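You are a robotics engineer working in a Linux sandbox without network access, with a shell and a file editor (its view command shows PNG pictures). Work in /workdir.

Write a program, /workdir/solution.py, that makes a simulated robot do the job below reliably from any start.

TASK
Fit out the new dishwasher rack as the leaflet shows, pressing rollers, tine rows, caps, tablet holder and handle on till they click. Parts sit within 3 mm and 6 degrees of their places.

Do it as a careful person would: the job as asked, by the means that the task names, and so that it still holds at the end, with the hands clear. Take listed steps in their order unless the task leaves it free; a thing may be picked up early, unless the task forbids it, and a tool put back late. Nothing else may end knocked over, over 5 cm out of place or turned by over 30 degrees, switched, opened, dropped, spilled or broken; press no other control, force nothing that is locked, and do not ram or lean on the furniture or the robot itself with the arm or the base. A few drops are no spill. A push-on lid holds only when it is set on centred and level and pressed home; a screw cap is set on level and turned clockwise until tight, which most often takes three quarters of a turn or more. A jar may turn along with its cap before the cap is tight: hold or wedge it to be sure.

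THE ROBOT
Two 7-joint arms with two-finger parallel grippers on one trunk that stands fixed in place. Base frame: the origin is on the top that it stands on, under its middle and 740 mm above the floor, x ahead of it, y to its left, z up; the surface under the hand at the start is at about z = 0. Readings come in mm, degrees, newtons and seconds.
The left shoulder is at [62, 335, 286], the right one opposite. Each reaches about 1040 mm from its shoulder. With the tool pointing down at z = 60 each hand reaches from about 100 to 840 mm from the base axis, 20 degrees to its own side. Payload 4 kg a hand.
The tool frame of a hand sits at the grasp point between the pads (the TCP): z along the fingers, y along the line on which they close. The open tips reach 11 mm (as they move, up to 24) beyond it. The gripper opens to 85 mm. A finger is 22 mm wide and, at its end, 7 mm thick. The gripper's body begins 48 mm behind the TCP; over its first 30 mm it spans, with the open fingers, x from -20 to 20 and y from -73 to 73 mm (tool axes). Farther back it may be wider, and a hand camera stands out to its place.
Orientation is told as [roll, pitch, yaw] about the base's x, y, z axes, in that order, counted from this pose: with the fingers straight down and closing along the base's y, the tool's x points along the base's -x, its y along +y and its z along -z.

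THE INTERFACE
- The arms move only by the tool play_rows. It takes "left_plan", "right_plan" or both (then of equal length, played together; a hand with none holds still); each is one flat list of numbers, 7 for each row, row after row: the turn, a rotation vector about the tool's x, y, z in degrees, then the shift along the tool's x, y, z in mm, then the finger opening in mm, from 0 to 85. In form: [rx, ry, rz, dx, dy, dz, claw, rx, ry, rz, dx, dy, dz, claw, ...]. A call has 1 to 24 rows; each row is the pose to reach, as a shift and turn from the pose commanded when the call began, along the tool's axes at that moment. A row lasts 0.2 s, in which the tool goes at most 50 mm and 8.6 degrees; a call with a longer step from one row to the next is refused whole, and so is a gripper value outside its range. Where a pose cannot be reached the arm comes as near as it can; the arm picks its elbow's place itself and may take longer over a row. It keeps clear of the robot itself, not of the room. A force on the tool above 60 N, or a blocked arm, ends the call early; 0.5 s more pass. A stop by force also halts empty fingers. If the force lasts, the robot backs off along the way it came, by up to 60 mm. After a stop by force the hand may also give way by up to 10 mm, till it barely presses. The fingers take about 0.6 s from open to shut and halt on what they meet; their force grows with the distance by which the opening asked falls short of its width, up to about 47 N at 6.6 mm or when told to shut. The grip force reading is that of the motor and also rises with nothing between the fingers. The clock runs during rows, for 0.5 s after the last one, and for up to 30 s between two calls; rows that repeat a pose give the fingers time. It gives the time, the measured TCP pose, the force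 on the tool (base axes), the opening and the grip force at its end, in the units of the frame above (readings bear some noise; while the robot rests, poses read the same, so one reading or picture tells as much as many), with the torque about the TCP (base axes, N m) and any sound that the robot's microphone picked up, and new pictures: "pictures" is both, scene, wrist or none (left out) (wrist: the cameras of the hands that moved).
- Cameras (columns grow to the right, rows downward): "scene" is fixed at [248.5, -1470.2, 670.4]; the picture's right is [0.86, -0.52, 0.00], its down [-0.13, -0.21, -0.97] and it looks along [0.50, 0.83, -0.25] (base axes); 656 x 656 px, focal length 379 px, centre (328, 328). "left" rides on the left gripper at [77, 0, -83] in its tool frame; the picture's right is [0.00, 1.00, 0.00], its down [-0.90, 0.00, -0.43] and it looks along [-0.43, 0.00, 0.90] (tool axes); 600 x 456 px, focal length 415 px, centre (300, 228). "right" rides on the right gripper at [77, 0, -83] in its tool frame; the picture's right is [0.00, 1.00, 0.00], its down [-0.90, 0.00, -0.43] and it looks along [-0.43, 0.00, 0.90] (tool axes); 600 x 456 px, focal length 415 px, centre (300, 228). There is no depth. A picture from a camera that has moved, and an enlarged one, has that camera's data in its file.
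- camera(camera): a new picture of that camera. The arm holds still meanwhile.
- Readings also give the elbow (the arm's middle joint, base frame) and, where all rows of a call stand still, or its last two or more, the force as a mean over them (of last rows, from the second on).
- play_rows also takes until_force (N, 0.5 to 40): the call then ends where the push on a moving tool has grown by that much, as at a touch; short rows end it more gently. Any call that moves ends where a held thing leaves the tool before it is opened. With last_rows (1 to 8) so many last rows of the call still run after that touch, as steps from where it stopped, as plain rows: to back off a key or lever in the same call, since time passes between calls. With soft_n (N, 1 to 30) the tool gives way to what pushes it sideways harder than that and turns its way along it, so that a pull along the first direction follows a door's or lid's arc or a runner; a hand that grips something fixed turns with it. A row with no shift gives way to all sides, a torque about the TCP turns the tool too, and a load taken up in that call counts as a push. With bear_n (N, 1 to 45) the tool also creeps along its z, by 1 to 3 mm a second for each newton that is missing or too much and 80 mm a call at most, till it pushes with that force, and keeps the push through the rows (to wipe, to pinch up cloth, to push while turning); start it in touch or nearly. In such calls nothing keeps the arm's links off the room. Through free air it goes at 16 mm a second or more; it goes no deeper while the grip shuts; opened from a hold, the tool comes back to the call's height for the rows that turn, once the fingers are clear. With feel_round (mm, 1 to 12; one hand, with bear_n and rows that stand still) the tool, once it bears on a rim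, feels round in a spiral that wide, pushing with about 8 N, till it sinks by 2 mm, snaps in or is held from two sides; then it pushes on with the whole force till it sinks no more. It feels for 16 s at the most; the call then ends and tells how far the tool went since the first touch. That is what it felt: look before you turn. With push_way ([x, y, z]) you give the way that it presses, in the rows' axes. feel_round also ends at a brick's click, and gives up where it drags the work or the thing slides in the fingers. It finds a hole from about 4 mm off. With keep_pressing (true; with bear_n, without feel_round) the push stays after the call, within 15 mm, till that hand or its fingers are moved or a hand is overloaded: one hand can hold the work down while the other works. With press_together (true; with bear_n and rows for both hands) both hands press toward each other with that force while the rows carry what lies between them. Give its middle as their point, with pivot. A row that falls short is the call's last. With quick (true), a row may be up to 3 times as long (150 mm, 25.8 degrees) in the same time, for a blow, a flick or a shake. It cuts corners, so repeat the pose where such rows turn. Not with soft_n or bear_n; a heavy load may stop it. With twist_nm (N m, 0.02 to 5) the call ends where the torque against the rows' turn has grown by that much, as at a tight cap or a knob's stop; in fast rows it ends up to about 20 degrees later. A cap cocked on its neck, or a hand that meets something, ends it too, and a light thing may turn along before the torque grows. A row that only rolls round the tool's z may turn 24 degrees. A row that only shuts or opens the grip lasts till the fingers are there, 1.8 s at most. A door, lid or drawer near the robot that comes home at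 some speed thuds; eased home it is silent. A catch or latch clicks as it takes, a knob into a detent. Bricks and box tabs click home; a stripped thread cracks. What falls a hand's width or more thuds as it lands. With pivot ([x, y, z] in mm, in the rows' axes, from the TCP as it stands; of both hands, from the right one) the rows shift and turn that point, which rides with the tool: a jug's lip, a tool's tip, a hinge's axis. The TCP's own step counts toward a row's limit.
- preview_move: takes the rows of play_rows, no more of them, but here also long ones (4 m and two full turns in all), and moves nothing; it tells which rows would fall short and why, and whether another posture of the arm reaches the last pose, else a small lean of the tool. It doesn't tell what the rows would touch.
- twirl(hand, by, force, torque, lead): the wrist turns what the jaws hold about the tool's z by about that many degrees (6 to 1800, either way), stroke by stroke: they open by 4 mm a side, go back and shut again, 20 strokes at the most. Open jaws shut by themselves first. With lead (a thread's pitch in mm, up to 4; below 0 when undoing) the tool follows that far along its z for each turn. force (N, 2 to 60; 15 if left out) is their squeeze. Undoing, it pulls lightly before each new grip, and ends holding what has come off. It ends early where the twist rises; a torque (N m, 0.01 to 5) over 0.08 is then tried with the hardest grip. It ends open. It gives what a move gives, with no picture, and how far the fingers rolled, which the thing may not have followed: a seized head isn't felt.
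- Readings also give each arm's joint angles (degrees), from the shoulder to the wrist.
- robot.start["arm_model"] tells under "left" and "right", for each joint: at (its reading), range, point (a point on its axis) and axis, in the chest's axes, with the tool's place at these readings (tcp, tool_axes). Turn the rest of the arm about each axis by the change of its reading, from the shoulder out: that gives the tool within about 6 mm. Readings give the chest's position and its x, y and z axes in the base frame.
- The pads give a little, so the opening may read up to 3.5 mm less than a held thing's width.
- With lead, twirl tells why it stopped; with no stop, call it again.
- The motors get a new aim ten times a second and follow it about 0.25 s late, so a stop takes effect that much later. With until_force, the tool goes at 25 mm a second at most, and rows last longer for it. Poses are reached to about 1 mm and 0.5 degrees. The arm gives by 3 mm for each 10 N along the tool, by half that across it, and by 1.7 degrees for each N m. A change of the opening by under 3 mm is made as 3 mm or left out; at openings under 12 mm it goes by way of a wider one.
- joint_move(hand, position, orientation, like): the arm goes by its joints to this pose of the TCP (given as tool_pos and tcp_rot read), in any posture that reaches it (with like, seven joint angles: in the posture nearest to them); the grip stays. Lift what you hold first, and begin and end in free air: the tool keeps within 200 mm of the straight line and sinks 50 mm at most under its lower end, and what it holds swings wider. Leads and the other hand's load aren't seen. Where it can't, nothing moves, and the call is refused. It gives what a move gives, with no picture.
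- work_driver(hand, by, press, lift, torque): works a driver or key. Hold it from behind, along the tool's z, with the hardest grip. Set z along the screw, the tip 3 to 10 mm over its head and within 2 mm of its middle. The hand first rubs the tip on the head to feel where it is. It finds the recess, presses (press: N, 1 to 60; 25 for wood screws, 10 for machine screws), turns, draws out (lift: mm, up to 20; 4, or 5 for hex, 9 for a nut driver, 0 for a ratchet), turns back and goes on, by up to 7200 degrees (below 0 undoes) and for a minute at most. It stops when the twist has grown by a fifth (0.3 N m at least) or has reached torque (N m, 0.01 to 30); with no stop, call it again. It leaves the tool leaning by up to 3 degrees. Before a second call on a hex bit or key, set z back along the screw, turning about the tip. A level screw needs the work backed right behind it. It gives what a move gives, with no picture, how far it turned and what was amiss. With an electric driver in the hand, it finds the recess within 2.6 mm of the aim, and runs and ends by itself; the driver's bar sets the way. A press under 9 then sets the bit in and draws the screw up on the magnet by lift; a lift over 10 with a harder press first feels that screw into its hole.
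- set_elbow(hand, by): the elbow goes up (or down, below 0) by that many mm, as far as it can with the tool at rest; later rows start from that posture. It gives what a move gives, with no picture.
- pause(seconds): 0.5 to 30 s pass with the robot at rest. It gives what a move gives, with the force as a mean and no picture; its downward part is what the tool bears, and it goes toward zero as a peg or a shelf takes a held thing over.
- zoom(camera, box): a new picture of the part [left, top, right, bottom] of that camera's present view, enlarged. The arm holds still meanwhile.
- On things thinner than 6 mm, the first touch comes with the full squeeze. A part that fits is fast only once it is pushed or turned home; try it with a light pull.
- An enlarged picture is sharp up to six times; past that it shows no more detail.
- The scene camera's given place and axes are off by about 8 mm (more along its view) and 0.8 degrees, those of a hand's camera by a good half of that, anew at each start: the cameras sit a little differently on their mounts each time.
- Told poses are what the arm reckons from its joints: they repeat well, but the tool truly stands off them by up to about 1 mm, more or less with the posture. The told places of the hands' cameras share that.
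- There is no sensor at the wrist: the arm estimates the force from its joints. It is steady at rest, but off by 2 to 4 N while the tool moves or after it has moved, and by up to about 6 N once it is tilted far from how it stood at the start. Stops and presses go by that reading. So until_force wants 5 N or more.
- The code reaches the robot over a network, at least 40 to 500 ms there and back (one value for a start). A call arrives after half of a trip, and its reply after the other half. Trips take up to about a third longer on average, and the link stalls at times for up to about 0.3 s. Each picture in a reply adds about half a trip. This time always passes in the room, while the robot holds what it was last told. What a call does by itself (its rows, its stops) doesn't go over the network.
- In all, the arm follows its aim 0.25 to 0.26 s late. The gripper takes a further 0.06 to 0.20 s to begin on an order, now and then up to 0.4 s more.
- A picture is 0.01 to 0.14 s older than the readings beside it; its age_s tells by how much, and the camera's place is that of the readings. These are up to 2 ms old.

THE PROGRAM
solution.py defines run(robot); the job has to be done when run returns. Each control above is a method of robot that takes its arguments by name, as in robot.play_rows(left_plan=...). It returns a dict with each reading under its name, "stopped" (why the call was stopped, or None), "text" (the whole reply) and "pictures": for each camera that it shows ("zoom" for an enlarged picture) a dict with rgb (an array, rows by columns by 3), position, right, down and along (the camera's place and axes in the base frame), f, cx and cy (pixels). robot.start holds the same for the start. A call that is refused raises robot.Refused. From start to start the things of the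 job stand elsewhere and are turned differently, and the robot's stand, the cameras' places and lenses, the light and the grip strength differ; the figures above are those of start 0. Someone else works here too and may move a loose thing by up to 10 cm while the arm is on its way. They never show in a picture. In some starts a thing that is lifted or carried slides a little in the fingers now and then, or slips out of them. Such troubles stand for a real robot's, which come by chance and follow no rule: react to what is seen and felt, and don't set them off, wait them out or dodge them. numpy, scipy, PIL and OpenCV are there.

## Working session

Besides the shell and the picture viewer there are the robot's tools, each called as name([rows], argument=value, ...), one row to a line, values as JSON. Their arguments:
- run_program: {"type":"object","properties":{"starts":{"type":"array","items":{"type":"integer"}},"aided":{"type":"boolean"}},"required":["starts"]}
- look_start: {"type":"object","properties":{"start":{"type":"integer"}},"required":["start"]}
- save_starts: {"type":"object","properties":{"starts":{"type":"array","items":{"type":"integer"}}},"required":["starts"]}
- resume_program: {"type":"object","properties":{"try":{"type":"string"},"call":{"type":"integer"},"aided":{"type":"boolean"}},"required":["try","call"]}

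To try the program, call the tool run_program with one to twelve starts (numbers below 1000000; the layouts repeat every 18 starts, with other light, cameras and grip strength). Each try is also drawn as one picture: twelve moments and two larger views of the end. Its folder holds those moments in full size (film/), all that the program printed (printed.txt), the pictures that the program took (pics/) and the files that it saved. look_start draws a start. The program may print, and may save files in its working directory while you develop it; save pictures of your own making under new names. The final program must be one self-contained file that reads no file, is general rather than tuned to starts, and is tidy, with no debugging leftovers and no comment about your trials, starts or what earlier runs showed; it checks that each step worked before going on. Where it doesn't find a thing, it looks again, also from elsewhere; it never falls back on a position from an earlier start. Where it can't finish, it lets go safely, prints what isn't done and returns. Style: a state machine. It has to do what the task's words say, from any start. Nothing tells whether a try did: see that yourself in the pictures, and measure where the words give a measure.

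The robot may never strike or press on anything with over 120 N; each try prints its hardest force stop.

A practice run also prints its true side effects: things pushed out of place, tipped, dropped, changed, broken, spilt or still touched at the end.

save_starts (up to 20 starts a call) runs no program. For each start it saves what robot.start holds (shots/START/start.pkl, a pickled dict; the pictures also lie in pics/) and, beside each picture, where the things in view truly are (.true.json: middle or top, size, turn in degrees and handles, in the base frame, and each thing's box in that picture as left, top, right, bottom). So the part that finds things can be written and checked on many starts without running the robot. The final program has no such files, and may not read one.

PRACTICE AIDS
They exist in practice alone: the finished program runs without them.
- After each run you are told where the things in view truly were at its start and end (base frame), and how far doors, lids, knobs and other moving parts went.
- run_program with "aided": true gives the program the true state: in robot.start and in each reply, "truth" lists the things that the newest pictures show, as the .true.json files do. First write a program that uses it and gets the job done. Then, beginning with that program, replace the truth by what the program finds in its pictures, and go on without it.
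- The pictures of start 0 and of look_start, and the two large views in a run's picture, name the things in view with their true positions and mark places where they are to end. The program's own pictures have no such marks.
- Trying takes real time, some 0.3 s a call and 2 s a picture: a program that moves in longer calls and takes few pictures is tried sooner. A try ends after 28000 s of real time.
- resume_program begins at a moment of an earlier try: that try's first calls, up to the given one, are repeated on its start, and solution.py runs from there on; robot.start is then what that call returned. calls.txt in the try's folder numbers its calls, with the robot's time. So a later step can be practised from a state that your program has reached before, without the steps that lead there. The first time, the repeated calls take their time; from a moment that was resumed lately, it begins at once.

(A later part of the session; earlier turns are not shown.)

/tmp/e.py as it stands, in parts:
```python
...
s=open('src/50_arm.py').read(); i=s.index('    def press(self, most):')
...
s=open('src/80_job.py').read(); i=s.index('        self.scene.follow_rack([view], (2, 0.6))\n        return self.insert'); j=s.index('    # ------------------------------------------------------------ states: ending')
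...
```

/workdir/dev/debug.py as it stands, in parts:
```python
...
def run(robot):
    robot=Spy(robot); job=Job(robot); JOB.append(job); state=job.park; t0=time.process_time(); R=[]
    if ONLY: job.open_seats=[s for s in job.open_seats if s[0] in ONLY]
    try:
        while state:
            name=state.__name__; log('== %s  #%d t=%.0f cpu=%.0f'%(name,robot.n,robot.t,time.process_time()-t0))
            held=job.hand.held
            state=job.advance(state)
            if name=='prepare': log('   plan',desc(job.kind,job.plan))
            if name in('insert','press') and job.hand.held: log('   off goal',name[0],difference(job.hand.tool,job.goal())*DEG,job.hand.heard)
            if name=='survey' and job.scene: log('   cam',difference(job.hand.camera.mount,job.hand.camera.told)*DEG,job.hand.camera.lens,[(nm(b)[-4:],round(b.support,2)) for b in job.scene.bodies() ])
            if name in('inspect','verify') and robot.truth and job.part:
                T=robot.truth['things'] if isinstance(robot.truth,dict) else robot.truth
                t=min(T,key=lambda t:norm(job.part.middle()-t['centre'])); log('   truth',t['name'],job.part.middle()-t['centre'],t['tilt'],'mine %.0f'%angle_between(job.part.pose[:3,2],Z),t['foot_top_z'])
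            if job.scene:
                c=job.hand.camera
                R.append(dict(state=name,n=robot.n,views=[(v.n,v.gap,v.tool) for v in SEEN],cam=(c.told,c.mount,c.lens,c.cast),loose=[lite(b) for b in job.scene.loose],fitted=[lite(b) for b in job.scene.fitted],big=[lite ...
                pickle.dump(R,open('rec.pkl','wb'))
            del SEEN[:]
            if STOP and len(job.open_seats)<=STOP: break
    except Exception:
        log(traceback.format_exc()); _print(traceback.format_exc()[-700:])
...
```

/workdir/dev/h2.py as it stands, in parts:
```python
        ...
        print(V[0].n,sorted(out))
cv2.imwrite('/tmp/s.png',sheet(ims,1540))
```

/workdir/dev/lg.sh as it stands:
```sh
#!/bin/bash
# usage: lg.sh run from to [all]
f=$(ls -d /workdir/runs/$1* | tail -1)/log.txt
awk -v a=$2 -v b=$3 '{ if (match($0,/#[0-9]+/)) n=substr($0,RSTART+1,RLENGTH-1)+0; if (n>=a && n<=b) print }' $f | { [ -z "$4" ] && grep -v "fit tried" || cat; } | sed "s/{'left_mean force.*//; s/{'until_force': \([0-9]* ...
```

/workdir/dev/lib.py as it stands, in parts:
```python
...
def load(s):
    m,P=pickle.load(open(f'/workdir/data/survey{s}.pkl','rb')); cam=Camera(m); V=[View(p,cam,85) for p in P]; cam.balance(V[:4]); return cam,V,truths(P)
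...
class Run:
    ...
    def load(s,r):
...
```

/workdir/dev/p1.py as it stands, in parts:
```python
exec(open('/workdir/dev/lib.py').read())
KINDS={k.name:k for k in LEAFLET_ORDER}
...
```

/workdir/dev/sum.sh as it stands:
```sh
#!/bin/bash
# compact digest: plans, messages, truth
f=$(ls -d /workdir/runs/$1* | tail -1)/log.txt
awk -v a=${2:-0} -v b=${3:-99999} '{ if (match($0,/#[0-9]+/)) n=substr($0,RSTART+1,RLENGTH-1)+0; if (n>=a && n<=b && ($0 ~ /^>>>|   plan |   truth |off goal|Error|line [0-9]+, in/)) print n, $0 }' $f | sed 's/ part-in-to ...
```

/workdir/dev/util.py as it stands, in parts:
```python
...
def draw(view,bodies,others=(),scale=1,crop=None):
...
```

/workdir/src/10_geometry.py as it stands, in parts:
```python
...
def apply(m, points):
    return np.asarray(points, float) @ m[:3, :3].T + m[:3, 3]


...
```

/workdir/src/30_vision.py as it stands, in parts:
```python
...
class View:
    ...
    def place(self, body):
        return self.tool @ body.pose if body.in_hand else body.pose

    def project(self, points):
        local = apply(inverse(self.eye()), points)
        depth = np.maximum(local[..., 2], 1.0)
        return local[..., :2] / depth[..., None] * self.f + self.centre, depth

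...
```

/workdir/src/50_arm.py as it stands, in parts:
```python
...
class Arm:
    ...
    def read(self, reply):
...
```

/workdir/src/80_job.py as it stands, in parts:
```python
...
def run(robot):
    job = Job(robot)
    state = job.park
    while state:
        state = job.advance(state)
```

run_program(starts=[3,5,7,12,13,16], aided=true)

```text
start 3: the program ran to its end; ended at 2570 s after 1458 calls; force stops 0; side effects: none; picture: runs/024_start3/film.png
truly, at the start (base frame, mm): wire rack frame middle [463.0, 385.0, 44.0], turned 45.0 degrees; cutlery holder middle [663.0, 529.0, 35.0], turned 45.0 degrees; cutlery divider middle [722.0, 589.0, 45.0], turned 45.0 degrees; tine row middle [371.0, -10.0, 30.0], turned 45.0 degrees; tine row middle [334.0, 26.0, 30.0], turned 45.0 degrees; tine row middle [298.0, 63.0, 30.0], turned 45.0 degrees; tine row middle [261.0, 100.0, 30.0], turned 45.0 degrees; rack handle middle [198.0, 168.0, 13.0], turned 55.0 degrees; roller clip middle [764.0, 410.0, 21.0], turned 45.0 degrees; roller clip middle [802.0, 449.0, 21.0], turned 45.0 degrees; roller clip middle [841.0, 488.0, 21.0], turned 45.0 degrees; roller clip middle [800.0, 708.0, 9.0], turned -143.0 degrees; prong cap middle [451.0, 62.0, 11.0], turned -125.0 degrees; prong cap middle [445.0, 117.0, 11.0], turned -137.0 degrees; prong cap middle [342.0, 190.0, 11.0], turned 80.0 degrees; prong cap middle [281.0, 202.0, 11.0], turned 72.0 degrees
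truly, at the end (base frame, mm): wire rack frame middle [452.0, 382.0, 44.0], turned 45.0 degrees; cutlery holder middle [663.0, 529.0, 35.0], turned 45.0 degrees; cutlery divider middle [722.0, 589.0, 45.0], turned 45.0 degrees; tine row middle [372.0, 399.0, 36.0], turned 45.0 degrees; tine row middle [403.0, 368.0, 36.0], turned 45.0 degrees; tine row middle [433.0, 336.0, 36.0], turned 45.0 degrees; tine row middle [464.0, 305.0, 36.0], turned 45.0 degrees; rack handle middle [198.0, 168.0, 13.0], turned 55.0 degrees; roller clip middle [605.0, 443.0, 19.0], turned 44.0 degrees; roller clip middle [388.0, 230.0, 19.0], turned 38.0 degrees; roller clip middle [295.0, 324.0, 19.0], turned 48.0 degrees; roller clip middle [512.0, 537.0, 19.0], turned 44.0 degrees; prong cap middle [304.0, 394.0, 7.0], turned 117.0 degrees; prong cap middle [290.0, 372.0, 87.0], turned -91.0 degrees; prong cap middle [387.0, 468.0, 87.0], turned 167.0 degrees; prong cap middle [339.0, 420.0, 87.0], turned 25.0 degrees
roller clip: it slipped out
fitted a roller clip
fitted a roller clip
fitted a roller clip
fitted a roller clip
fitted a tine row
fitted a tine row
fitted a tine row
fitted a tine row
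prong cap: it slid in the fingers
prong cap: it is not home
prong cap: it is not where it was seen
prong cap: it slid in the fingers
prong cap: it did not go on its seat
prong cap: it is not home
prong cap: it is not where it was seen
prong cap: it slipped out
fitted a prong cap
fitted a prong cap
fitted a prong cap
prong cap: it did not go on its seat
prong cap: it is not home
prong cap: it is not where it was seen
fitted a prong cap
prong cap: it slid in the fingers
prong cap: it is not home
prong cap: it is not where it was seen
prong cap: it is not where it was seen
fitted a prong cap
prong cap: no way to take it was found
prong cap: no way to take it was found
prong cap: no way to take it was found
prong cap: no way to take it was found
prong cap: no way to take it was found
prong cap: no way to take it was found
prong cap: no way to take it was found
prong cap: no way to take it was found
prong cap: no way to take it was found
prong cap: no way to take it was found
prong cap: no way to take it was found
prong cap: no way to take it was found
prong cap: no way to take it was found
prong cap: no way to take it was found
prong cap: no way to take it was found
prong cap: no way to take it was found
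prong cap: no way to take it was found
prong cap: no way to take it was found
prong cap: no way to take it was found
prong cap: no way to take it was found
prong cap: no way to take it was found
stopping: too many setbacks
not fitted: prong cap, tablet holder, cutlery holder, cutlery divider, handle

start 5: the program ran to its end; ended at 2461 s after 1303 calls; force stops 0; side effects: none; picture: runs/024_start5/film.png
truly, at the start (base frame, mm): wire rack frame middle [499.0, 370.0, 44.0], turned -60.0 degrees; cutlery holder middle [650.0, 544.0, 35.0], turned 43.0 degrees; cutlery divider middle [711.0, 602.0, 45.0], turned 43.0 degrees; tine row middle [371.0, -10.0, 30.0], turned 45.0 degrees; tine row middle [334.0, 26.0, 30.0], turned 45.0 degrees; tine row middle [298.0, 63.0, 30.0], turned 45.0 degrees; tine row middle [230.0, 134.0, 13.0], turned 170.0 degrees; rack handle middle [143.0, 198.0, 9.0], turned -133.0 degrees; roller clip middle [747.0, 422.0, 21.0], turned 43.0 degrees; roller clip middle [787.0, 460.0, 21.0], turned 43.0 degrees; roller clip middle [827.0, 498.0, 21.0], turned 43.0 degrees; roller clip middle [896.0, 538.0, 13.0], turned -150.0 degrees; prong cap middle [385.0, 180.0, 11.0], turned 134.0 degrees; prong cap middle [474.0, 134.0, 7.0], turned -41.0 degrees; prong cap middle [424.0, 79.0, 11.0], turned -17.0 degrees; prong cap middle [312.0, 219.0, 11.0], turned 50.0 degrees
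truly, at the end (base frame, mm): wire rack frame middle [502.0, 361.0, 44.0], turned -64.0 degrees; cutlery holder middle [650.0, 544.0, 35.0], turned 43.0 degrees; cutlery divider middle [711.0, 602.0, 45.0], turned 43.0 degrees; tine row middle [504.0, 412.0, 36.0], turned -64.0 degrees; tine row middle [464.0, 392.0, 36.0], turned -64.0 degrees; tine row middle [425.0, 373.0, 36.0], turned -64.0 degrees; tine row middle [543.0, 431.0, 36.0], turned 116.0 degrees; rack handle middle [143.0, 198.0, 9.0], turned -133.0 degrees; roller clip middle [377.0, 468.0, 19.0], turned -64.0 degrees; roller clip middle [496.0, 527.0, 19.0], turned -64.0 degrees; roller clip middle [513.0, 196.0, 19.0], turned 117.0 degrees; roller clip middle [631.0, 255.0, 19.0], turned -64.0 degrees; prong cap middle [588.0, 426.0, 87.0], turned -108.0 degrees; prong cap middle [604.0, 396.0, 87.0], turned -138.0 degrees; prong cap middle [579.0, 436.0, 9.0], turned 93.0 degrees; prong cap middle [573.0, 456.0, 87.0], turned -78.0 degrees
fitted a roller clip
fitted a roller clip
fitted a roller clip
fitted a roller clip
fitted a tine row
fitted a tine row
fitted a tine row
fitted a tine row
prong cap: it slid in the fingers
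fitted a prong cap
prong cap: it has moved
prong cap: the fingers met something
prong cap: the fingers met something
prong cap: the fingers met something
fitted a prong cap
prong cap: it is not where it was seen
prong cap: it slid in the fingers
fitted a prong cap
prong cap: it slid in the fingers
fitted a prong cap
prong cap: it did not go on its seat
prong cap: it did not go on its seat
prong cap: it slid in the fingers
prong cap: it is not home
prong cap: it is not where it was seen
fitted a prong cap
prong cap: no way to take it was found
prong cap: the way was blocked
prong cap: no way to take it was found
prong cap: no way to take it was found
prong cap: no way to take it was found
prong cap: no way to take it was found
prong cap: no way to take it was found
prong cap: no way to take it was found
prong cap: no way to take it was found
prong cap: no way to take it was found
prong cap: no way to take it was found
prong cap: no way to take it was found
prong cap: no way to take it was found
prong cap: no way to take it was found
prong cap: no way to take it was found
prong cap: no way to take it was found
prong cap: no way to take it was found
prong cap: no way to take it was found
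prong cap: no way to take it was found
prong cap: no way to take it was found
prong cap: no way to take it was found
stopping: too many setbacks
not fitted: prong cap, tablet holder, cutlery holder, cutlery divider, handle

start 7: the program ran to its end; ended at 1518 s after 808 calls; force stops 0; side effects: none; picture: runs/024_start7/film.png
truly, at the start (base frame, mm): wire rack frame middle [459.0, 400.0, 44.0], turned 41.0 degrees; cutlery holder middle [663.0, 529.0, 35.0], turned 45.0 degrees; cutlery divider middle [723.0, 588.0, 45.0], turned 45.0 degrees; tine row middle [371.0, -11.0, 30.0], turned 45.0 degrees; tine row middle [334.0, 26.0, 30.0], turned 45.0 degrees; tine row middle [298.0, 63.0, 30.0], turned 45.0 degrees; tine row middle [261.0, 100.0, 30.0], turned 45.0 degrees; rack handle middle [198.0, 127.0, 15.0], turned 45.0 degrees; roller clip middle [764.0, 410.0, 21.0], turned 45.0 degrees; roller clip middle [803.0, 449.0, 21.0], turned 45.0 degrees; roller clip middle [841.0, 488.0, 21.0], turned 45.0 degrees; roller clip middle [965.0, 544.0, 9.0], turned 60.0 degrees; prong cap middle [460.0, 95.0, 11.0], turned 168.0 degrees; prong cap middle [423.0, 133.0, 11.0], turned -93.0 degrees; prong cap middle [451.0, 57.0, 11.0], turned -160.0 degrees; tablet holder middle [718.0, 680.0, 18.0], turned 161.0 degrees
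truly, at the end (base frame, mm): wire rack frame middle [459.0, 399.0, 44.0], turned 42.0 degrees; cutlery holder middle [663.0, 529.0, 35.0], turned 45.0 degrees; cutlery divider middle [723.0, 588.0, 45.0], turned 45.0 degrees; tine row middle [380.0, 419.0, 36.0], turned 42.0 degrees; tine row middle [409.0, 387.0, 36.0], turned -138.0 degrees; tine row middle [439.0, 354.0, 36.0], turned -138.0 degrees; tine row middle [468.0, 321.0, 36.0], turned 42.0 degrees; rack handle middle [198.0, 127.0, 15.0], turned 45.0 degrees; roller clip middle [388.0, 250.0, 19.0], turned 42.0 degrees; roller clip middle [300.0, 348.0, 19.0], turned -138.0 degrees; roller clip middle [615.0, 452.0, 19.0], turned -137.0 degrees; roller clip middle [527.0, 551.0, 19.0], turned 42.0 degrees; prong cap middle [356.0, 491.0, 10.0], turned -15.0 degrees; prong cap middle [348.0, 442.0, 87.0], turned 88.0 degrees; prong cap middle [323.0, 419.0, 87.0], turned 14.0 degrees; prong cap middle [297.0, 397.0, 87.0], turned -109.0 degrees
fitted a roller clip
fitted a roller clip
roller clip: it slid in the fingers
fitted a roller clip
roller clip: it slid in the fingers
fitted a roller clip
fitted a tine row
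fitted a tine row
fitted a tine row
fitted a tine row
fitted a prong cap
fitted a prong cap
prong cap: it has moved
prong cap: it lies otherwise than it seemed
prong cap: it slid in the fingers
prong cap: it could not be brought to its seat
fitted a prong cap
prong cap: it slid in the fingers
prong cap: it is not home
prong cap: it is not where it was seen
prong cap: no way to take it was found
Traceback (most recent call last):
  File "solution.py", line 2179, in run
    if name=='prepare': log('   plan',desc(job.kind,job.plan))
                                      ~~~~^^^^^^^^^^^^^^^^^^^
  File "solution.py", line 2162, in desc
    a,b=p.start@p.grip,p.end@p.grip
        ~~~~~~~^~~~~~~
ValueError: matmul: Input operand 0 does not have enough dimensions (has 0, gufunc core with signature (n?,k),(k,m?)->(n?,m?) requires 1)

start 12: the program ran to its end; ended at 2241 s after 1286 calls; force stops 0; side effects: none; picture: runs/024_start12/film.png
truly, at the start (base frame, mm): wire rack frame middle [530.0, 338.0, 44.0], turned 115.0 degrees; cutlery holder middle [663.0, 529.0, 35.0], turned 45.0 degrees; cutlery divider middle [722.0, 589.0, 45.0], turned 45.0 degrees; tine row middle [391.0, -19.0, 30.0], turned 47.0 degrees; tine row middle [353.0, 17.0, 30.0], turned 47.0 degrees; tine row middle [119.0, 173.0, 9.0], turned 40.0 degrees; tine row middle [319.0, 59.0, 12.0], turned -144.0 degrees; rack handle middle [245.0, 114.0, 13.0], turned 42.0 degrees; roller clip middle [764.0, 410.0, 21.0], turned 45.0 degrees; roller clip middle [802.0, 449.0, 21.0], turned 45.0 degrees; roller clip middle [841.0, 488.0, 21.0], turned 45.0 degrees; roller clip middle [901.0, 558.0, 21.0], turned 120.0 degrees; prong cap middle [483.0, 93.0, 11.0], turned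 -50.0 degrees; prong cap middle [415.0, 132.0, 11.0], turned 108.0 degrees; prong cap middle [279.0, 304.0, 7.0], turned -116.0 degrees; prong cap middle [373.0, 134.0, 11.0], turned 0.0 degrees
truly, at the end (base frame, mm): wire rack frame middle [530.0, 338.0, 44.0], turned 115.0 degrees; cutlery holder middle [457.0, 407.0, 41.0], turned -65.0 degrees; cutlery divider middle [457.0, 408.0, 55.0], turned -66.0 degrees; tine row middle [567.0, 305.0, 36.0], turned 115.0 degrees; tine row middle [607.0, 324.0, 36.0], turned 115.0 degrees; tine row middle [527.0, 287.0, 36.0], turned -65.0 degrees; tine row middle [487.0, 268.0, 36.0], turned -65.0 degrees; rack handle middle [623.0, 381.0, 63.0], turned 115.0 degrees; roller clip middle [651.0, 226.0, 19.0], turned 115.0 degrees; roller clip middle [532.0, 171.0, 19.0], turned 115.0 degrees; roller clip middle [524.0, 503.0, 19.0], turned -65.0 degrees; roller clip middle [404.0, 447.0, 19.0], turned 115.0 degrees; prong cap middle [413.0, 337.0, 87.0], turned 69.0 degrees; prong cap middle [428.0, 306.0, 87.0], turned 40.0 degrees; prong cap middle [470.0, 213.0, 87.0], turned 95.0 degrees; prong cap middle [442.0, 275.0, 87.0], turned 39.0 degrees
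fitted a roller clip
fitted a roller clip
fitted a roller clip
fitted a roller clip
fitted a tine row
fitted a tine row
fitted a tine row
tine row: it slid in the fingers
tine row: the fingers met something
fitted a tine row
prong cap: the fingers did not close on it
prong cap: it is not where it was seen
fitted a prong cap
fitted a prong cap
prong cap: it has moved
fitted a prong cap
fitted a prong cap
fitted a prong cap
prong cap: it slid in the fingers
prong cap: the way was blocked
prong cap: it slid in the fingers
fitted a prong cap
fitted a tablet holder
cutlery holder: it did not go on its seat
cutlery holder: it did not go on its seat
cutlery holder: it did not go on its seat
cutlery holder: it did not go on its seat
cutlery holder: it is not home
cutlery holder: it did not go on its seat
fitted a cutlery holder
cutlery divider: it did not go on its seat
cutlery divider: it slid in the fingers
cutlery divider: it did not go on its seat
cutlery divider: it slid in the fingers
fitted a cutlery divider
fitted a handle
the rack is fitted out

start 13: the program ran to its end; ended at 1734 s after 858 calls; force stops 0; side effects: none; picture: runs/024_start13/film.png
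truly, at the start (base frame, mm): wire rack frame middle [503.0, 353.0, 44.0], turned 45.0 degrees; cutlery holder middle [652.0, 539.0, 35.0], turned 45.0 degrees; cutlery divider middle [712.0, 598.0, 45.0], turned 45.0 degrees; tine row middle [371.0, -10.0, 30.0], turned 45.0 degrees; tine row middle [334.0, 26.0, 30.0], turned 45.0 degrees; tine row middle [298.0, 63.0, 30.0], turned 45.0 degrees; tine row middle [265.0, 117.0, 12.0], turned 39.0 degrees; rack handle middle [129.0, 220.0, 9.0], turned -154.0 degrees; roller clip middle [752.0, 420.0, 21.0], turned 45.0 degrees; roller clip middle [791.0, 459.0, 21.0], turned 45.0 degrees; roller clip middle [830.0, 497.0, 21.0], turned 45.0 degrees; roller clip middle [767.0, 708.0, 21.0], turned -11.0 degrees; prong cap middle [473.0, 71.0, 11.0], turned 74.0 degrees; prong cap middle [283.0, 247.0, 11.0], turned 78.0 degrees; prong cap middle [474.0, 24.0, 7.0], turned -135.0 degrees; prong cap middle [437.0, 99.0, 11.0], turned -49.0 degrees
truly, at the end (base frame, mm): wire rack frame middle [493.0, 359.0, 44.0], turned 39.0 degrees; cutlery holder middle [652.0, 539.0, 35.0], turned 45.0 degrees; cutlery divider middle [712.0, 598.0, 45.0], turned 45.0 degrees; tine row middle [442.0, 349.0, 36.0], turned 39.0 degrees; tine row middle [470.0, 315.0, 36.0], turned 39.0 degrees; tine row middle [498.0, 281.0, 36.0], turned 39.0 degrees; tine row middle [415.0, 383.0, 36.0], turned -141.0 degrees; rack handle middle [129.0, 220.0, 9.0], turned -154.0 degrees; roller clip middle [415.0, 213.0, 19.0], turned 39.0 degrees; roller clip middle [332.0, 316.0, 19.0], turned 39.0 degrees; roller clip middle [651.0, 406.0, 19.0], turned 38.0 degrees; roller clip middle [567.0, 508.0, 19.0], turned -142.0 degrees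; prong cap middle [475.0, 71.0, 11.0], turned -8.0 degrees; prong cap middle [331.0, 364.0, 87.0], turned 40.0 degrees; prong cap middle [474.0, 24.0, 7.0], turned -135.0 degrees; prong cap middle [436.0, 98.0, 11.0], turned -125.0 degrees
fitted a roller clip
fitted a roller clip
fitted a roller clip
fitted a roller clip
fitted a tine row
fitted a tine row
fitted a tine row
fitted a tine row
prong cap: it slid in the fingers
prong cap: it is not home
prong cap: it is not where it was seen
fitted a prong cap
prong cap: no way to take it was found
prong cap: it slid in the fingers
prong cap: it did not go on its seat
prong cap: it is not where it was seen
prong cap: it did not go on its seat
prong cap: it is not home
prong cap: it is not where it was seen
prong cap: no way to take it was found
Traceback (most recent call last):
  File "solution.py", line 2179, in run
    if name=='prepare': log('   plan',desc(job.kind,job.plan))
                                      ~~~~^^^^^^^^^^^^^^^^^^^
  File "solution.py", line 2162, in desc
    a,b=p.start@p.grip,p.end@p.grip
        ~~~~~~~^~~~~~~
ValueError: matmul: Input operand 0 does not have enough dimensions (has 0, gufunc core with signature (n?,k),(k,m?)->(n?,m?) requires 1)

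start 16: the program ran to its end; ended at 2732 s after 1612 calls; force stops 0; side effects: none; picture: runs/024_start16/film.png
truly, at the start (base frame, mm): wire rack frame middle [494.0, 360.0, 44.0], turned -134.0 degrees; cutlery holder middle [663.0, 529.0, 35.0], turned 45.0 degrees; cutlery divider middle [722.0, 589.0, 45.0], turned 45.0 degrees; tine row middle [371.0, -10.0, 30.0], turned 45.0 degrees; tine row middle [334.0, 26.0, 30.0], turned 45.0 degrees; tine row middle [298.0, 63.0, 30.0], turned 45.0 degrees; tine row middle [261.0, 100.0, 30.0], turned 45.0 degrees; rack handle middle [146.0, 204.0, 9.0], turned 12.0 degrees; roller clip middle [764.0, 410.0, 21.0], turned 45.0 degrees; roller clip middle [802.0, 449.0, 21.0], turned 45.0 degrees; roller clip middle [841.0, 488.0, 21.0], turned 45.0 degrees; roller clip middle [827.0, 690.0, 9.0], turned -146.0 degrees; prong cap middle [427.0, 83.0, 11.0], turned 108.0 degrees; prong cap middle [324.0, 230.0, 11.0], turned -101.0 degrees; prong cap middle [298.0, 187.0, 11.0], turned 118.0 degrees; prong cap middle [385.0, 208.0, 7.0], turned 128.0 degrees
truly, at the end (base frame, mm): wire rack frame middle [494.0, 360.0, 44.0], turned -134.0 degrees; cutlery holder middle [458.0, 267.0, 41.0], turned -134.0 degrees; cutlery divider middle [457.0, 267.0, 55.0], turned 46.0 degrees; tine row middle [574.0, 344.0, 36.0], turned -134.0 degrees; tine row middle [542.0, 375.0, 36.0], turned -134.0 degrees; tine row middle [511.0, 406.0, 36.0], turned -134.0 degrees; tine row middle [479.0, 436.0, 36.0], turned -134.0 degrees; rack handle middle [694.0, 572.0, 15.0], turned 89.0 degrees; roller clip middle [554.0, 513.0, 19.0], turned -134.0 degrees; roller clip middle [649.0, 421.0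, 19.0], turned -134.0 degrees; roller clip middle [342.0, 295.0, 19.0], turned -134.0 degrees; roller clip middle [436.0, 203.0, 19.0], turned -134.0 degrees; parts tray middle [756.0, 538.0, 6.0], turned 45.0 degrees; tea towel middle [931.0, 838.0, 12.0], its own corners [[933.0, 639.0, 1.0], [1092.0, 824.0, 1.0], [930.0, 1018.0, 1.0], [768.0, 852.0, 1.0]], 48% lying open; leaflet middle [277.0, 576.0, 133.0], turned 48.0 degrees
fitted a roller clip
fitted a roller clip
fitted a roller clip
fitted a roller clip
fitted a tine row
fitted a tine row
fitted a tine row
fitted a tine row
prong cap: it slid in the fingers
fitted a prong cap
prong cap: it slid in the fingers
fitted a prong cap
prong cap: it slid in the fingers
fitted a prong cap
prong cap: it slid in the fingers
fitted a prong cap
prong cap: it slid in the fingers
fitted a prong cap
fitted a prong cap
fitted a tablet holder
fitted a cutlery holder
fitted a cutlery divider
handle: the fingers did not close on it
handle: the fingers did not close on it
handle: the fingers did not close on it
handle: the fingers did not close on it
handle: the fingers did not close on it
handle: the fingers did not close on it
handle: the fingers did not close on it
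handle: the fingers did not close on it
handle: the fingers did not close on it
handle: the fingers did not close on it
handle: the fingers did not close on it
handle: the fingers did not close on it
handle: the fingers did not close on it
handle: the fingers did not close on it
handle: the fingers did not close on it
handle: the fingers did not close on it
handle: the fingers did not close on it
handle: the fingers did not close on it
handle: the fingers did not close on it
handle: the fingers did not close on it
handle: the fingers did not close on it
stopping: too many setbacks
not fitted: handle
```

```bash
cd /workdir && sed -i 's/if name==.prepare.: log(.   plan.,desc(job.kind,job.plan))/if name=="prepare" and state==job.grasp: log("   plan",desc(job.kind,job.plan))/' dev/debug.py; for s in 3 5 7 13; do echo "--- $s"; dev/sum.sh 024_start$s | sed -n '9,$p' | sed 's/prong cap: //g; s/\(no way to take it[^;]*;[0-9]* plan[^;]*;\).*/\1/; s/[0-9]* T [^;]*;//g; s/off goal //g' | cut -c1-900; done
```

```text
--- 3
>>> fitted a tine row;578 plan S7.0 h0 6d/4>14d/0 g18,22;590 >>> it slid in the fingers;598 i [0.4 0.3 3.5 0.3 -0.2 0.4] ;605 p [5.5 2.1 -3.7 0.6 0.6 0.] ;625 >>> it is not home;634 >>> it is not where it was seen;649 plan r1:12.6 h0 7d/0>7d/0 g22,22;679 plan S5.6 h0 60u/0>30d/0 g22,22;694 >>> it slid in the fingers;702 i [0.5 -0.1 7.6 -0.1 -0. 0.] ;709 p [0.6 -0.3 7.4 -0.1 -0.7 0.1] ;710 >>> it did not go on its seat;718 i [0.4 -0.7 7.3 0.2 0.2 -0.1] ;720 p [5.8 -3.1 -24. 0.5 -0.8 1.9] ;741 >>> it is not home;748 >>> it is not where it was seen;758 plan r1:14.7 h1 7u/0>7d/0 g27,27;785 plan S5.7 h0 60u/0>29d/0 g22,22;805 >>> it slipped out;818 plan S9.3 h0 22u/0>67d/0 g22,22;837 i [0.2 -0.1 1.5 0.3 0. 0.3] ;849 p [0.4 0. 3.3 0.2 -0.8 0.5] ;867 
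>>> fitted a prong cap;876 plan r1:13.2 h1 0d/0>0u/0 g27,27;903 plan S5.8 h0 60u/0>29d/0 g22,22;924 i [-0.3 -0.4 9.1 -0.2 -0. -0.] ;932 p [-0.6 -1.6 0.2 -0.1 0. 0.] snap;936 
>>> fitted a prong cap;947 plan r1:11.0 h0 0d/0>0d/0 g22,22;974 plan S5.6 h0 60u/0>29d/0 g22,22;994 i [-0. -0.5 1.5 -0.2 -0.2 0.2] ;1002 p [0.5 -0.3 1.5 -0.3 0.3 -0.] ;1019 
>>> fitted a prong cap;1027 plan S1.1 h0 27d/0>7d/0 g22,22;1047 i [0.5 0.4 9.7 0. 0.1 -0.2] ;1057 p [7.8 -9.3 -0.3 58.1 0.3 2.5] ;1058 >>> it did not go on its seat;1067 i [0.1 -0.2 0.3 0.1 0.3 -0.1] ;1076 p [2.2 -0.7 -1.2 3.9 2.9 0.4] ;1097 >>> it is not home;1104 >>> it is not where it was seen;1117 plan r1:10.9 h0 0d/0>0d/0 g22,22;1146 plan S5.5 h0 60u/0>29d/0 g22,22;1165 i [0.3 -0.2 1.3 -0.1 -0. 0.1] ;1173 p [-0.1 0.1 1.5 -0.2 0.4 0.4] ;1192 
>>> fitted a prong cap;1199 plan S1.8 h0 0d/0>14u/0 g22,20;1213 >>> it slid in the fingers;1221 i [0.7 0.2 5.3 -0. 0.2 -0.3] ;1229 p [2. 0.7 4.9 -0.9 -0.4 -0.2] ;1248 >>> it is not home;1255 >>> it is not where it was seen;1270 >>> it is not where it was seen;1283 plan S6.9 h0 30u/0>60d/0 g20,22;1304 i [-0.6 0.8 1.9 0.1 -0. -0.] ;1310 p [-0.7 1. 0.2 0.3 0.2 -0.1] snap;1314 
>>> fitted a prong cap;1330 >>> no way to take it was found;1330 plan S6.9 h0 30u/0>60d/0 g20,22;
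--- 5
>>> fitted a tine row;504 plan r1:13.1 h1 22d/0>7u/0 g27,27;532 plan S5.3 h0 45d/0>44u/0 g22,22;548 >>> it slid in the fingers;556 i [0.2 -0.2 10.9 0.2 -0. 0.] ;564 p [-0.7 0.2 -2.8 -6.3 -0.3 0.2] snap;568 
>>> fitted a prong cap;578 plan S4.9 h0 13u/6>14u/0 g28,22;585 >>> it has moved;600 plan r1:18.0 h1 7u/0>7u/0 g23,27;612 >>> the fingers met something;626 plan r1:18.0 h1 7u/0>7u/0 g23,27;637 >>> the fingers met something;651 plan r1:18.0 h1 7u/0>7u/0 g23,27;663 >>> the fingers met something;678 plan r1:18.7 h1 7u/0>7u/0 g33,27;708 plan S3.7 h0 59u/0>30d/0 g22,22;734 i [0.5 0.3 1.8 0.1 0.2 0.1] ;743 p [0.7 0.1 1.8 0.1 0.2 0.2] ;763 
>>> fitted a prong cap;773 >>> it is not where it was seen;787 plan r1:12.9 h1 22d/0>7u/0 g27,27;815 plan S5.2 h0 45d/0>45u/0 g22,22;830 >>> it slid in the fingers;839 i [0.4 -0.2 10.1 0.4 -0.1 -0.] ;846 p [0.3 0.4 -2.1 4.6 -2.8 0.1] ;865 
>>> fitted a prong cap;873 plan r1:12.4 h1 0u/0>0d/0 g27,27;903 plan S4.9 h0 44d/0>45u/0 g22,22;919 >>> it slid in the fingers;930 i [0.5 -0.2 10.4 0.2 -0.1 -0.] ;939 p [0.1 -0. -1.6 5. 3.1 0.5] ;961 
>>> fitted a prong cap;973 plan S0.8 h0 0u/0>14d/0 g22,22;988 i [0.6 -0.7 9.4 0.1 0.1 -0.1] ;999 p [5. -1.9 8. -3.5 1. 0.] ;1000 >>> it did not go on its seat;1011 i [0.2 0.2 8.2 0. 0.1 -0.1] ;1013 p [-2. -9.7 -21.3 27.4 6. 0.8] ;1014 >>> it did not go on its seat;1018 >>> it slid in the fingers;1027 i [-0.7 0.7 9. 0. 0.2 -0.4] ;1040 p [-10.7 5.4 0.6 -2.5 -2.8 1.7] ;1059 >>> it is not home;1066 >>> it is not where it was seen;1079 plan S6.5 h0 30d/0>60u/0 g18,22;1099 i [-0.1 0.1 1. 0.1 -0.6 -0.1] ;1110 p [-0.2 0.2 -0.5 0.4 -1.1 -0.2] snap;1114 
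>>> fitted a prong cap;1125 >>> no way to take it was found;1125 plan S6.5 h0 30d/0>60u/0 g18,22;
--- 7
>>> fitted a tine row;520 plan r1:12.7 h1 15d/0>0u/0 g27,27;549 plan S5.6 h0 59u/0>29d/0 g22,22;572 i [-0. -0.4 1.6 0.1 -0. 0.] ;578 p [0.2 -0.3 -0.1 0.1 0.2 0.1] snap;582 
>>> fitted a prong cap;591 plan r1:14.0 h1 15d/0>0d/0 g27,27;619 plan S5.1 h0 60u/0>29d/0 g22,22;643 i [-0.3 -0.5 1.6 -0. -0.2 0.] ;648 p [-0.3 -0.6 0.2 -0.1 0.1 0.1] snap;652 
>>> fitted a prong cap;661 plan S1.8 h0 2u/2>7u/0 g22,22;665 >>> it has moved;680 >>> it lies otherwise than it seemed;689 plan S11.1 h0 45d/0>44u/0 g26,18;703 >>> it slid in the fingers;708 >>> it could not be brought to its seat;720 i [-0. 0.3 11.4 -0.2 -0. 0.] ;727 p [0.9 0.8 -2.2 -6.1 1.9 -0.8] snap;731 
>>> fitted a prong cap;740 plan S2.9 h0 6d/5>7u/0 g22,22;753 >>> it slid in the fingers;761 i [0.1 1.2 5.5 0.2 -0.2 -0.1] ;771 p [-0.5 12.8 -8.8 2.2 3.5 -1.7] ;789 >>> it is not home;796 >>> it is not where it was seen;808 >>> no way to take it was found;808 File "solution.py", line 2179, in run;808 File "solution.py", line 2162, in desc;808 ValueError: matmul: Input operand 0 does not have enough dimensions (has 0, gufunc core with signature (n?,k),(k,m?)->(n?,m?) requires 1);
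--- 13
>>> fitted a tine row;518 plan r1:14.6 h1 37d/0>7u/0 g25,27;544 plan S5.8 h0 44u/0>45d/0 g22,22;560 >>> it slid in the fingers;568 i [0.4 -0.3 -4. 0.2 0.2 -0.2] ;569 p [0.9 -1.2 -3.8 0.1 0.1 -0.1] ;587 >>> it is not home;595 >>> it is not where it was seen;610 plan r1:13.1 h0 22d/0>22d/0 g20,22;637 plan S5.4 h0 60u/0>30d/0 g22,22;657 i [0.1 -0.3 1.6 -0. 0.2 0.2] ;662 p [0. -0.2 0.4 -0.1 0.1 0.1] snap;666 
>>> fitted a prong cap;673 >>> no way to take it was found;673 plan S5.4 h0 60u/0>30d/0 g22,22;
```

```bash
cd /workdir && dev/lg.sh 024_start5 532 556 | grep -v "play n=\|play u7" | cut -c1-120 | awk '/fit held/{c++; if(c>2 && c<44) next} {print}'; cat > dev/hs.py <<'E'
exec(open('/workdir/dev/lib.py').read())
# in-hand crops: run:call ...
ims=[]
for a in sys.argv[1:]:
    r,n=a.split(':'); n=int(n); run=Run(r); V,S,part,held=run.load(n); v=[v for v in V if v.n==n][0]
    px,_=v.project(apply(v.place(held),held.shape.skin)); c=(px.min(0)+px.max(0))/2; h=max(62,np.ptp(px,axis=0).max()/2+10); lo=np.maximum(c-h,0).astype(int); hi=np.minimum(c+h,v.size).astype(int)
    k=300/(2*h)
    pair=[np.ascontiguousarray(cv2.resize(draw(v,b,(),3,(*lo,*hi)),(300,300))) for b in ([],[held])]
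    cv2.putText(pair[0],a[4:],(5,18),0,.6,(255,255,255),2); ims.append(np.vstack(pair))
cv2.imwrite('/tmp/s.png',np.hstack(ims))
E
python3 dev/hs.py 024_start5:548 024_start13:560 024_start3:590 024_start3:694 024_start3:1213 024_start7:753
```

```text
 #532 camera
 fit level prong cap sup 0.96 n82 d[ 0. -0. -0. -0. 0. 0.] at[309.5 -3.7 10.6] 
 fit level prong cap sup 0.96 n81 d[-0. -0. -0.2 -0. 0. 0. ] at[309.5 -3.7 10.7] 
 truth prong cap [-113.5 -81.7 -0.3] 90 mine 90 [2.0, 20.0]
== prepare #532 t=938 cpu=53
 plan S5.3 h0 45d/0>44u/0 g22,22 part-in-tool [ 5. 0. 22.5] pick [315.3 6.6 30.1] place [521.9 548.1 98. ]
== grasp #532 t=938 cpu=54
 #537 camera
 fit grasp prong cap sup 0.92 n41 d[-0.2 -0. 0. -0.5 0.3 -0.4] at[309.3 -3.7 10.6] 
 #544 play u15 n=4 p[315.5 6.9 44.6] F[ 0.9 -0.2 -1.8] w13.6/36 
== carry #544 t=962 cpu=54
 #548 camera
 fit held prong cap sup 0.73 n21 d[-0.3 -0.1 -0.5 0.1 0.9 0.2] at[ 4.9 -0. 21.6] 
 fit held prong cap sup 0.88 n21 d[ 1.2 0.1 1.8 -0.1 9. -0.4] at[ 5.4 0. 23. ] 
>>> prong cap: it slid in the fingers
== replan #548 t=970 cpu=54
== carry #548 t=970 cpu=54
 #550 camera
 fit follow rack sup 0.92 n642 d[ 0.2 0.2 -0.4 0. 0.1 -0. ] at[497.7 370.4 43.6] 
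== align #550 t=972 cpu=54
 #552 camera
 fit follow rack sup 0.90 n576 d[-0.1 -0.2 -0.5 0. 0. 0. ] at[497.5 370.3 43.5] 
== insert #552 t=974 cpu=54
 off goal i [ 0.2 -0.2 10.9 0.2 -0. 0. ] 
== press #556 t=979 cpu=54
```

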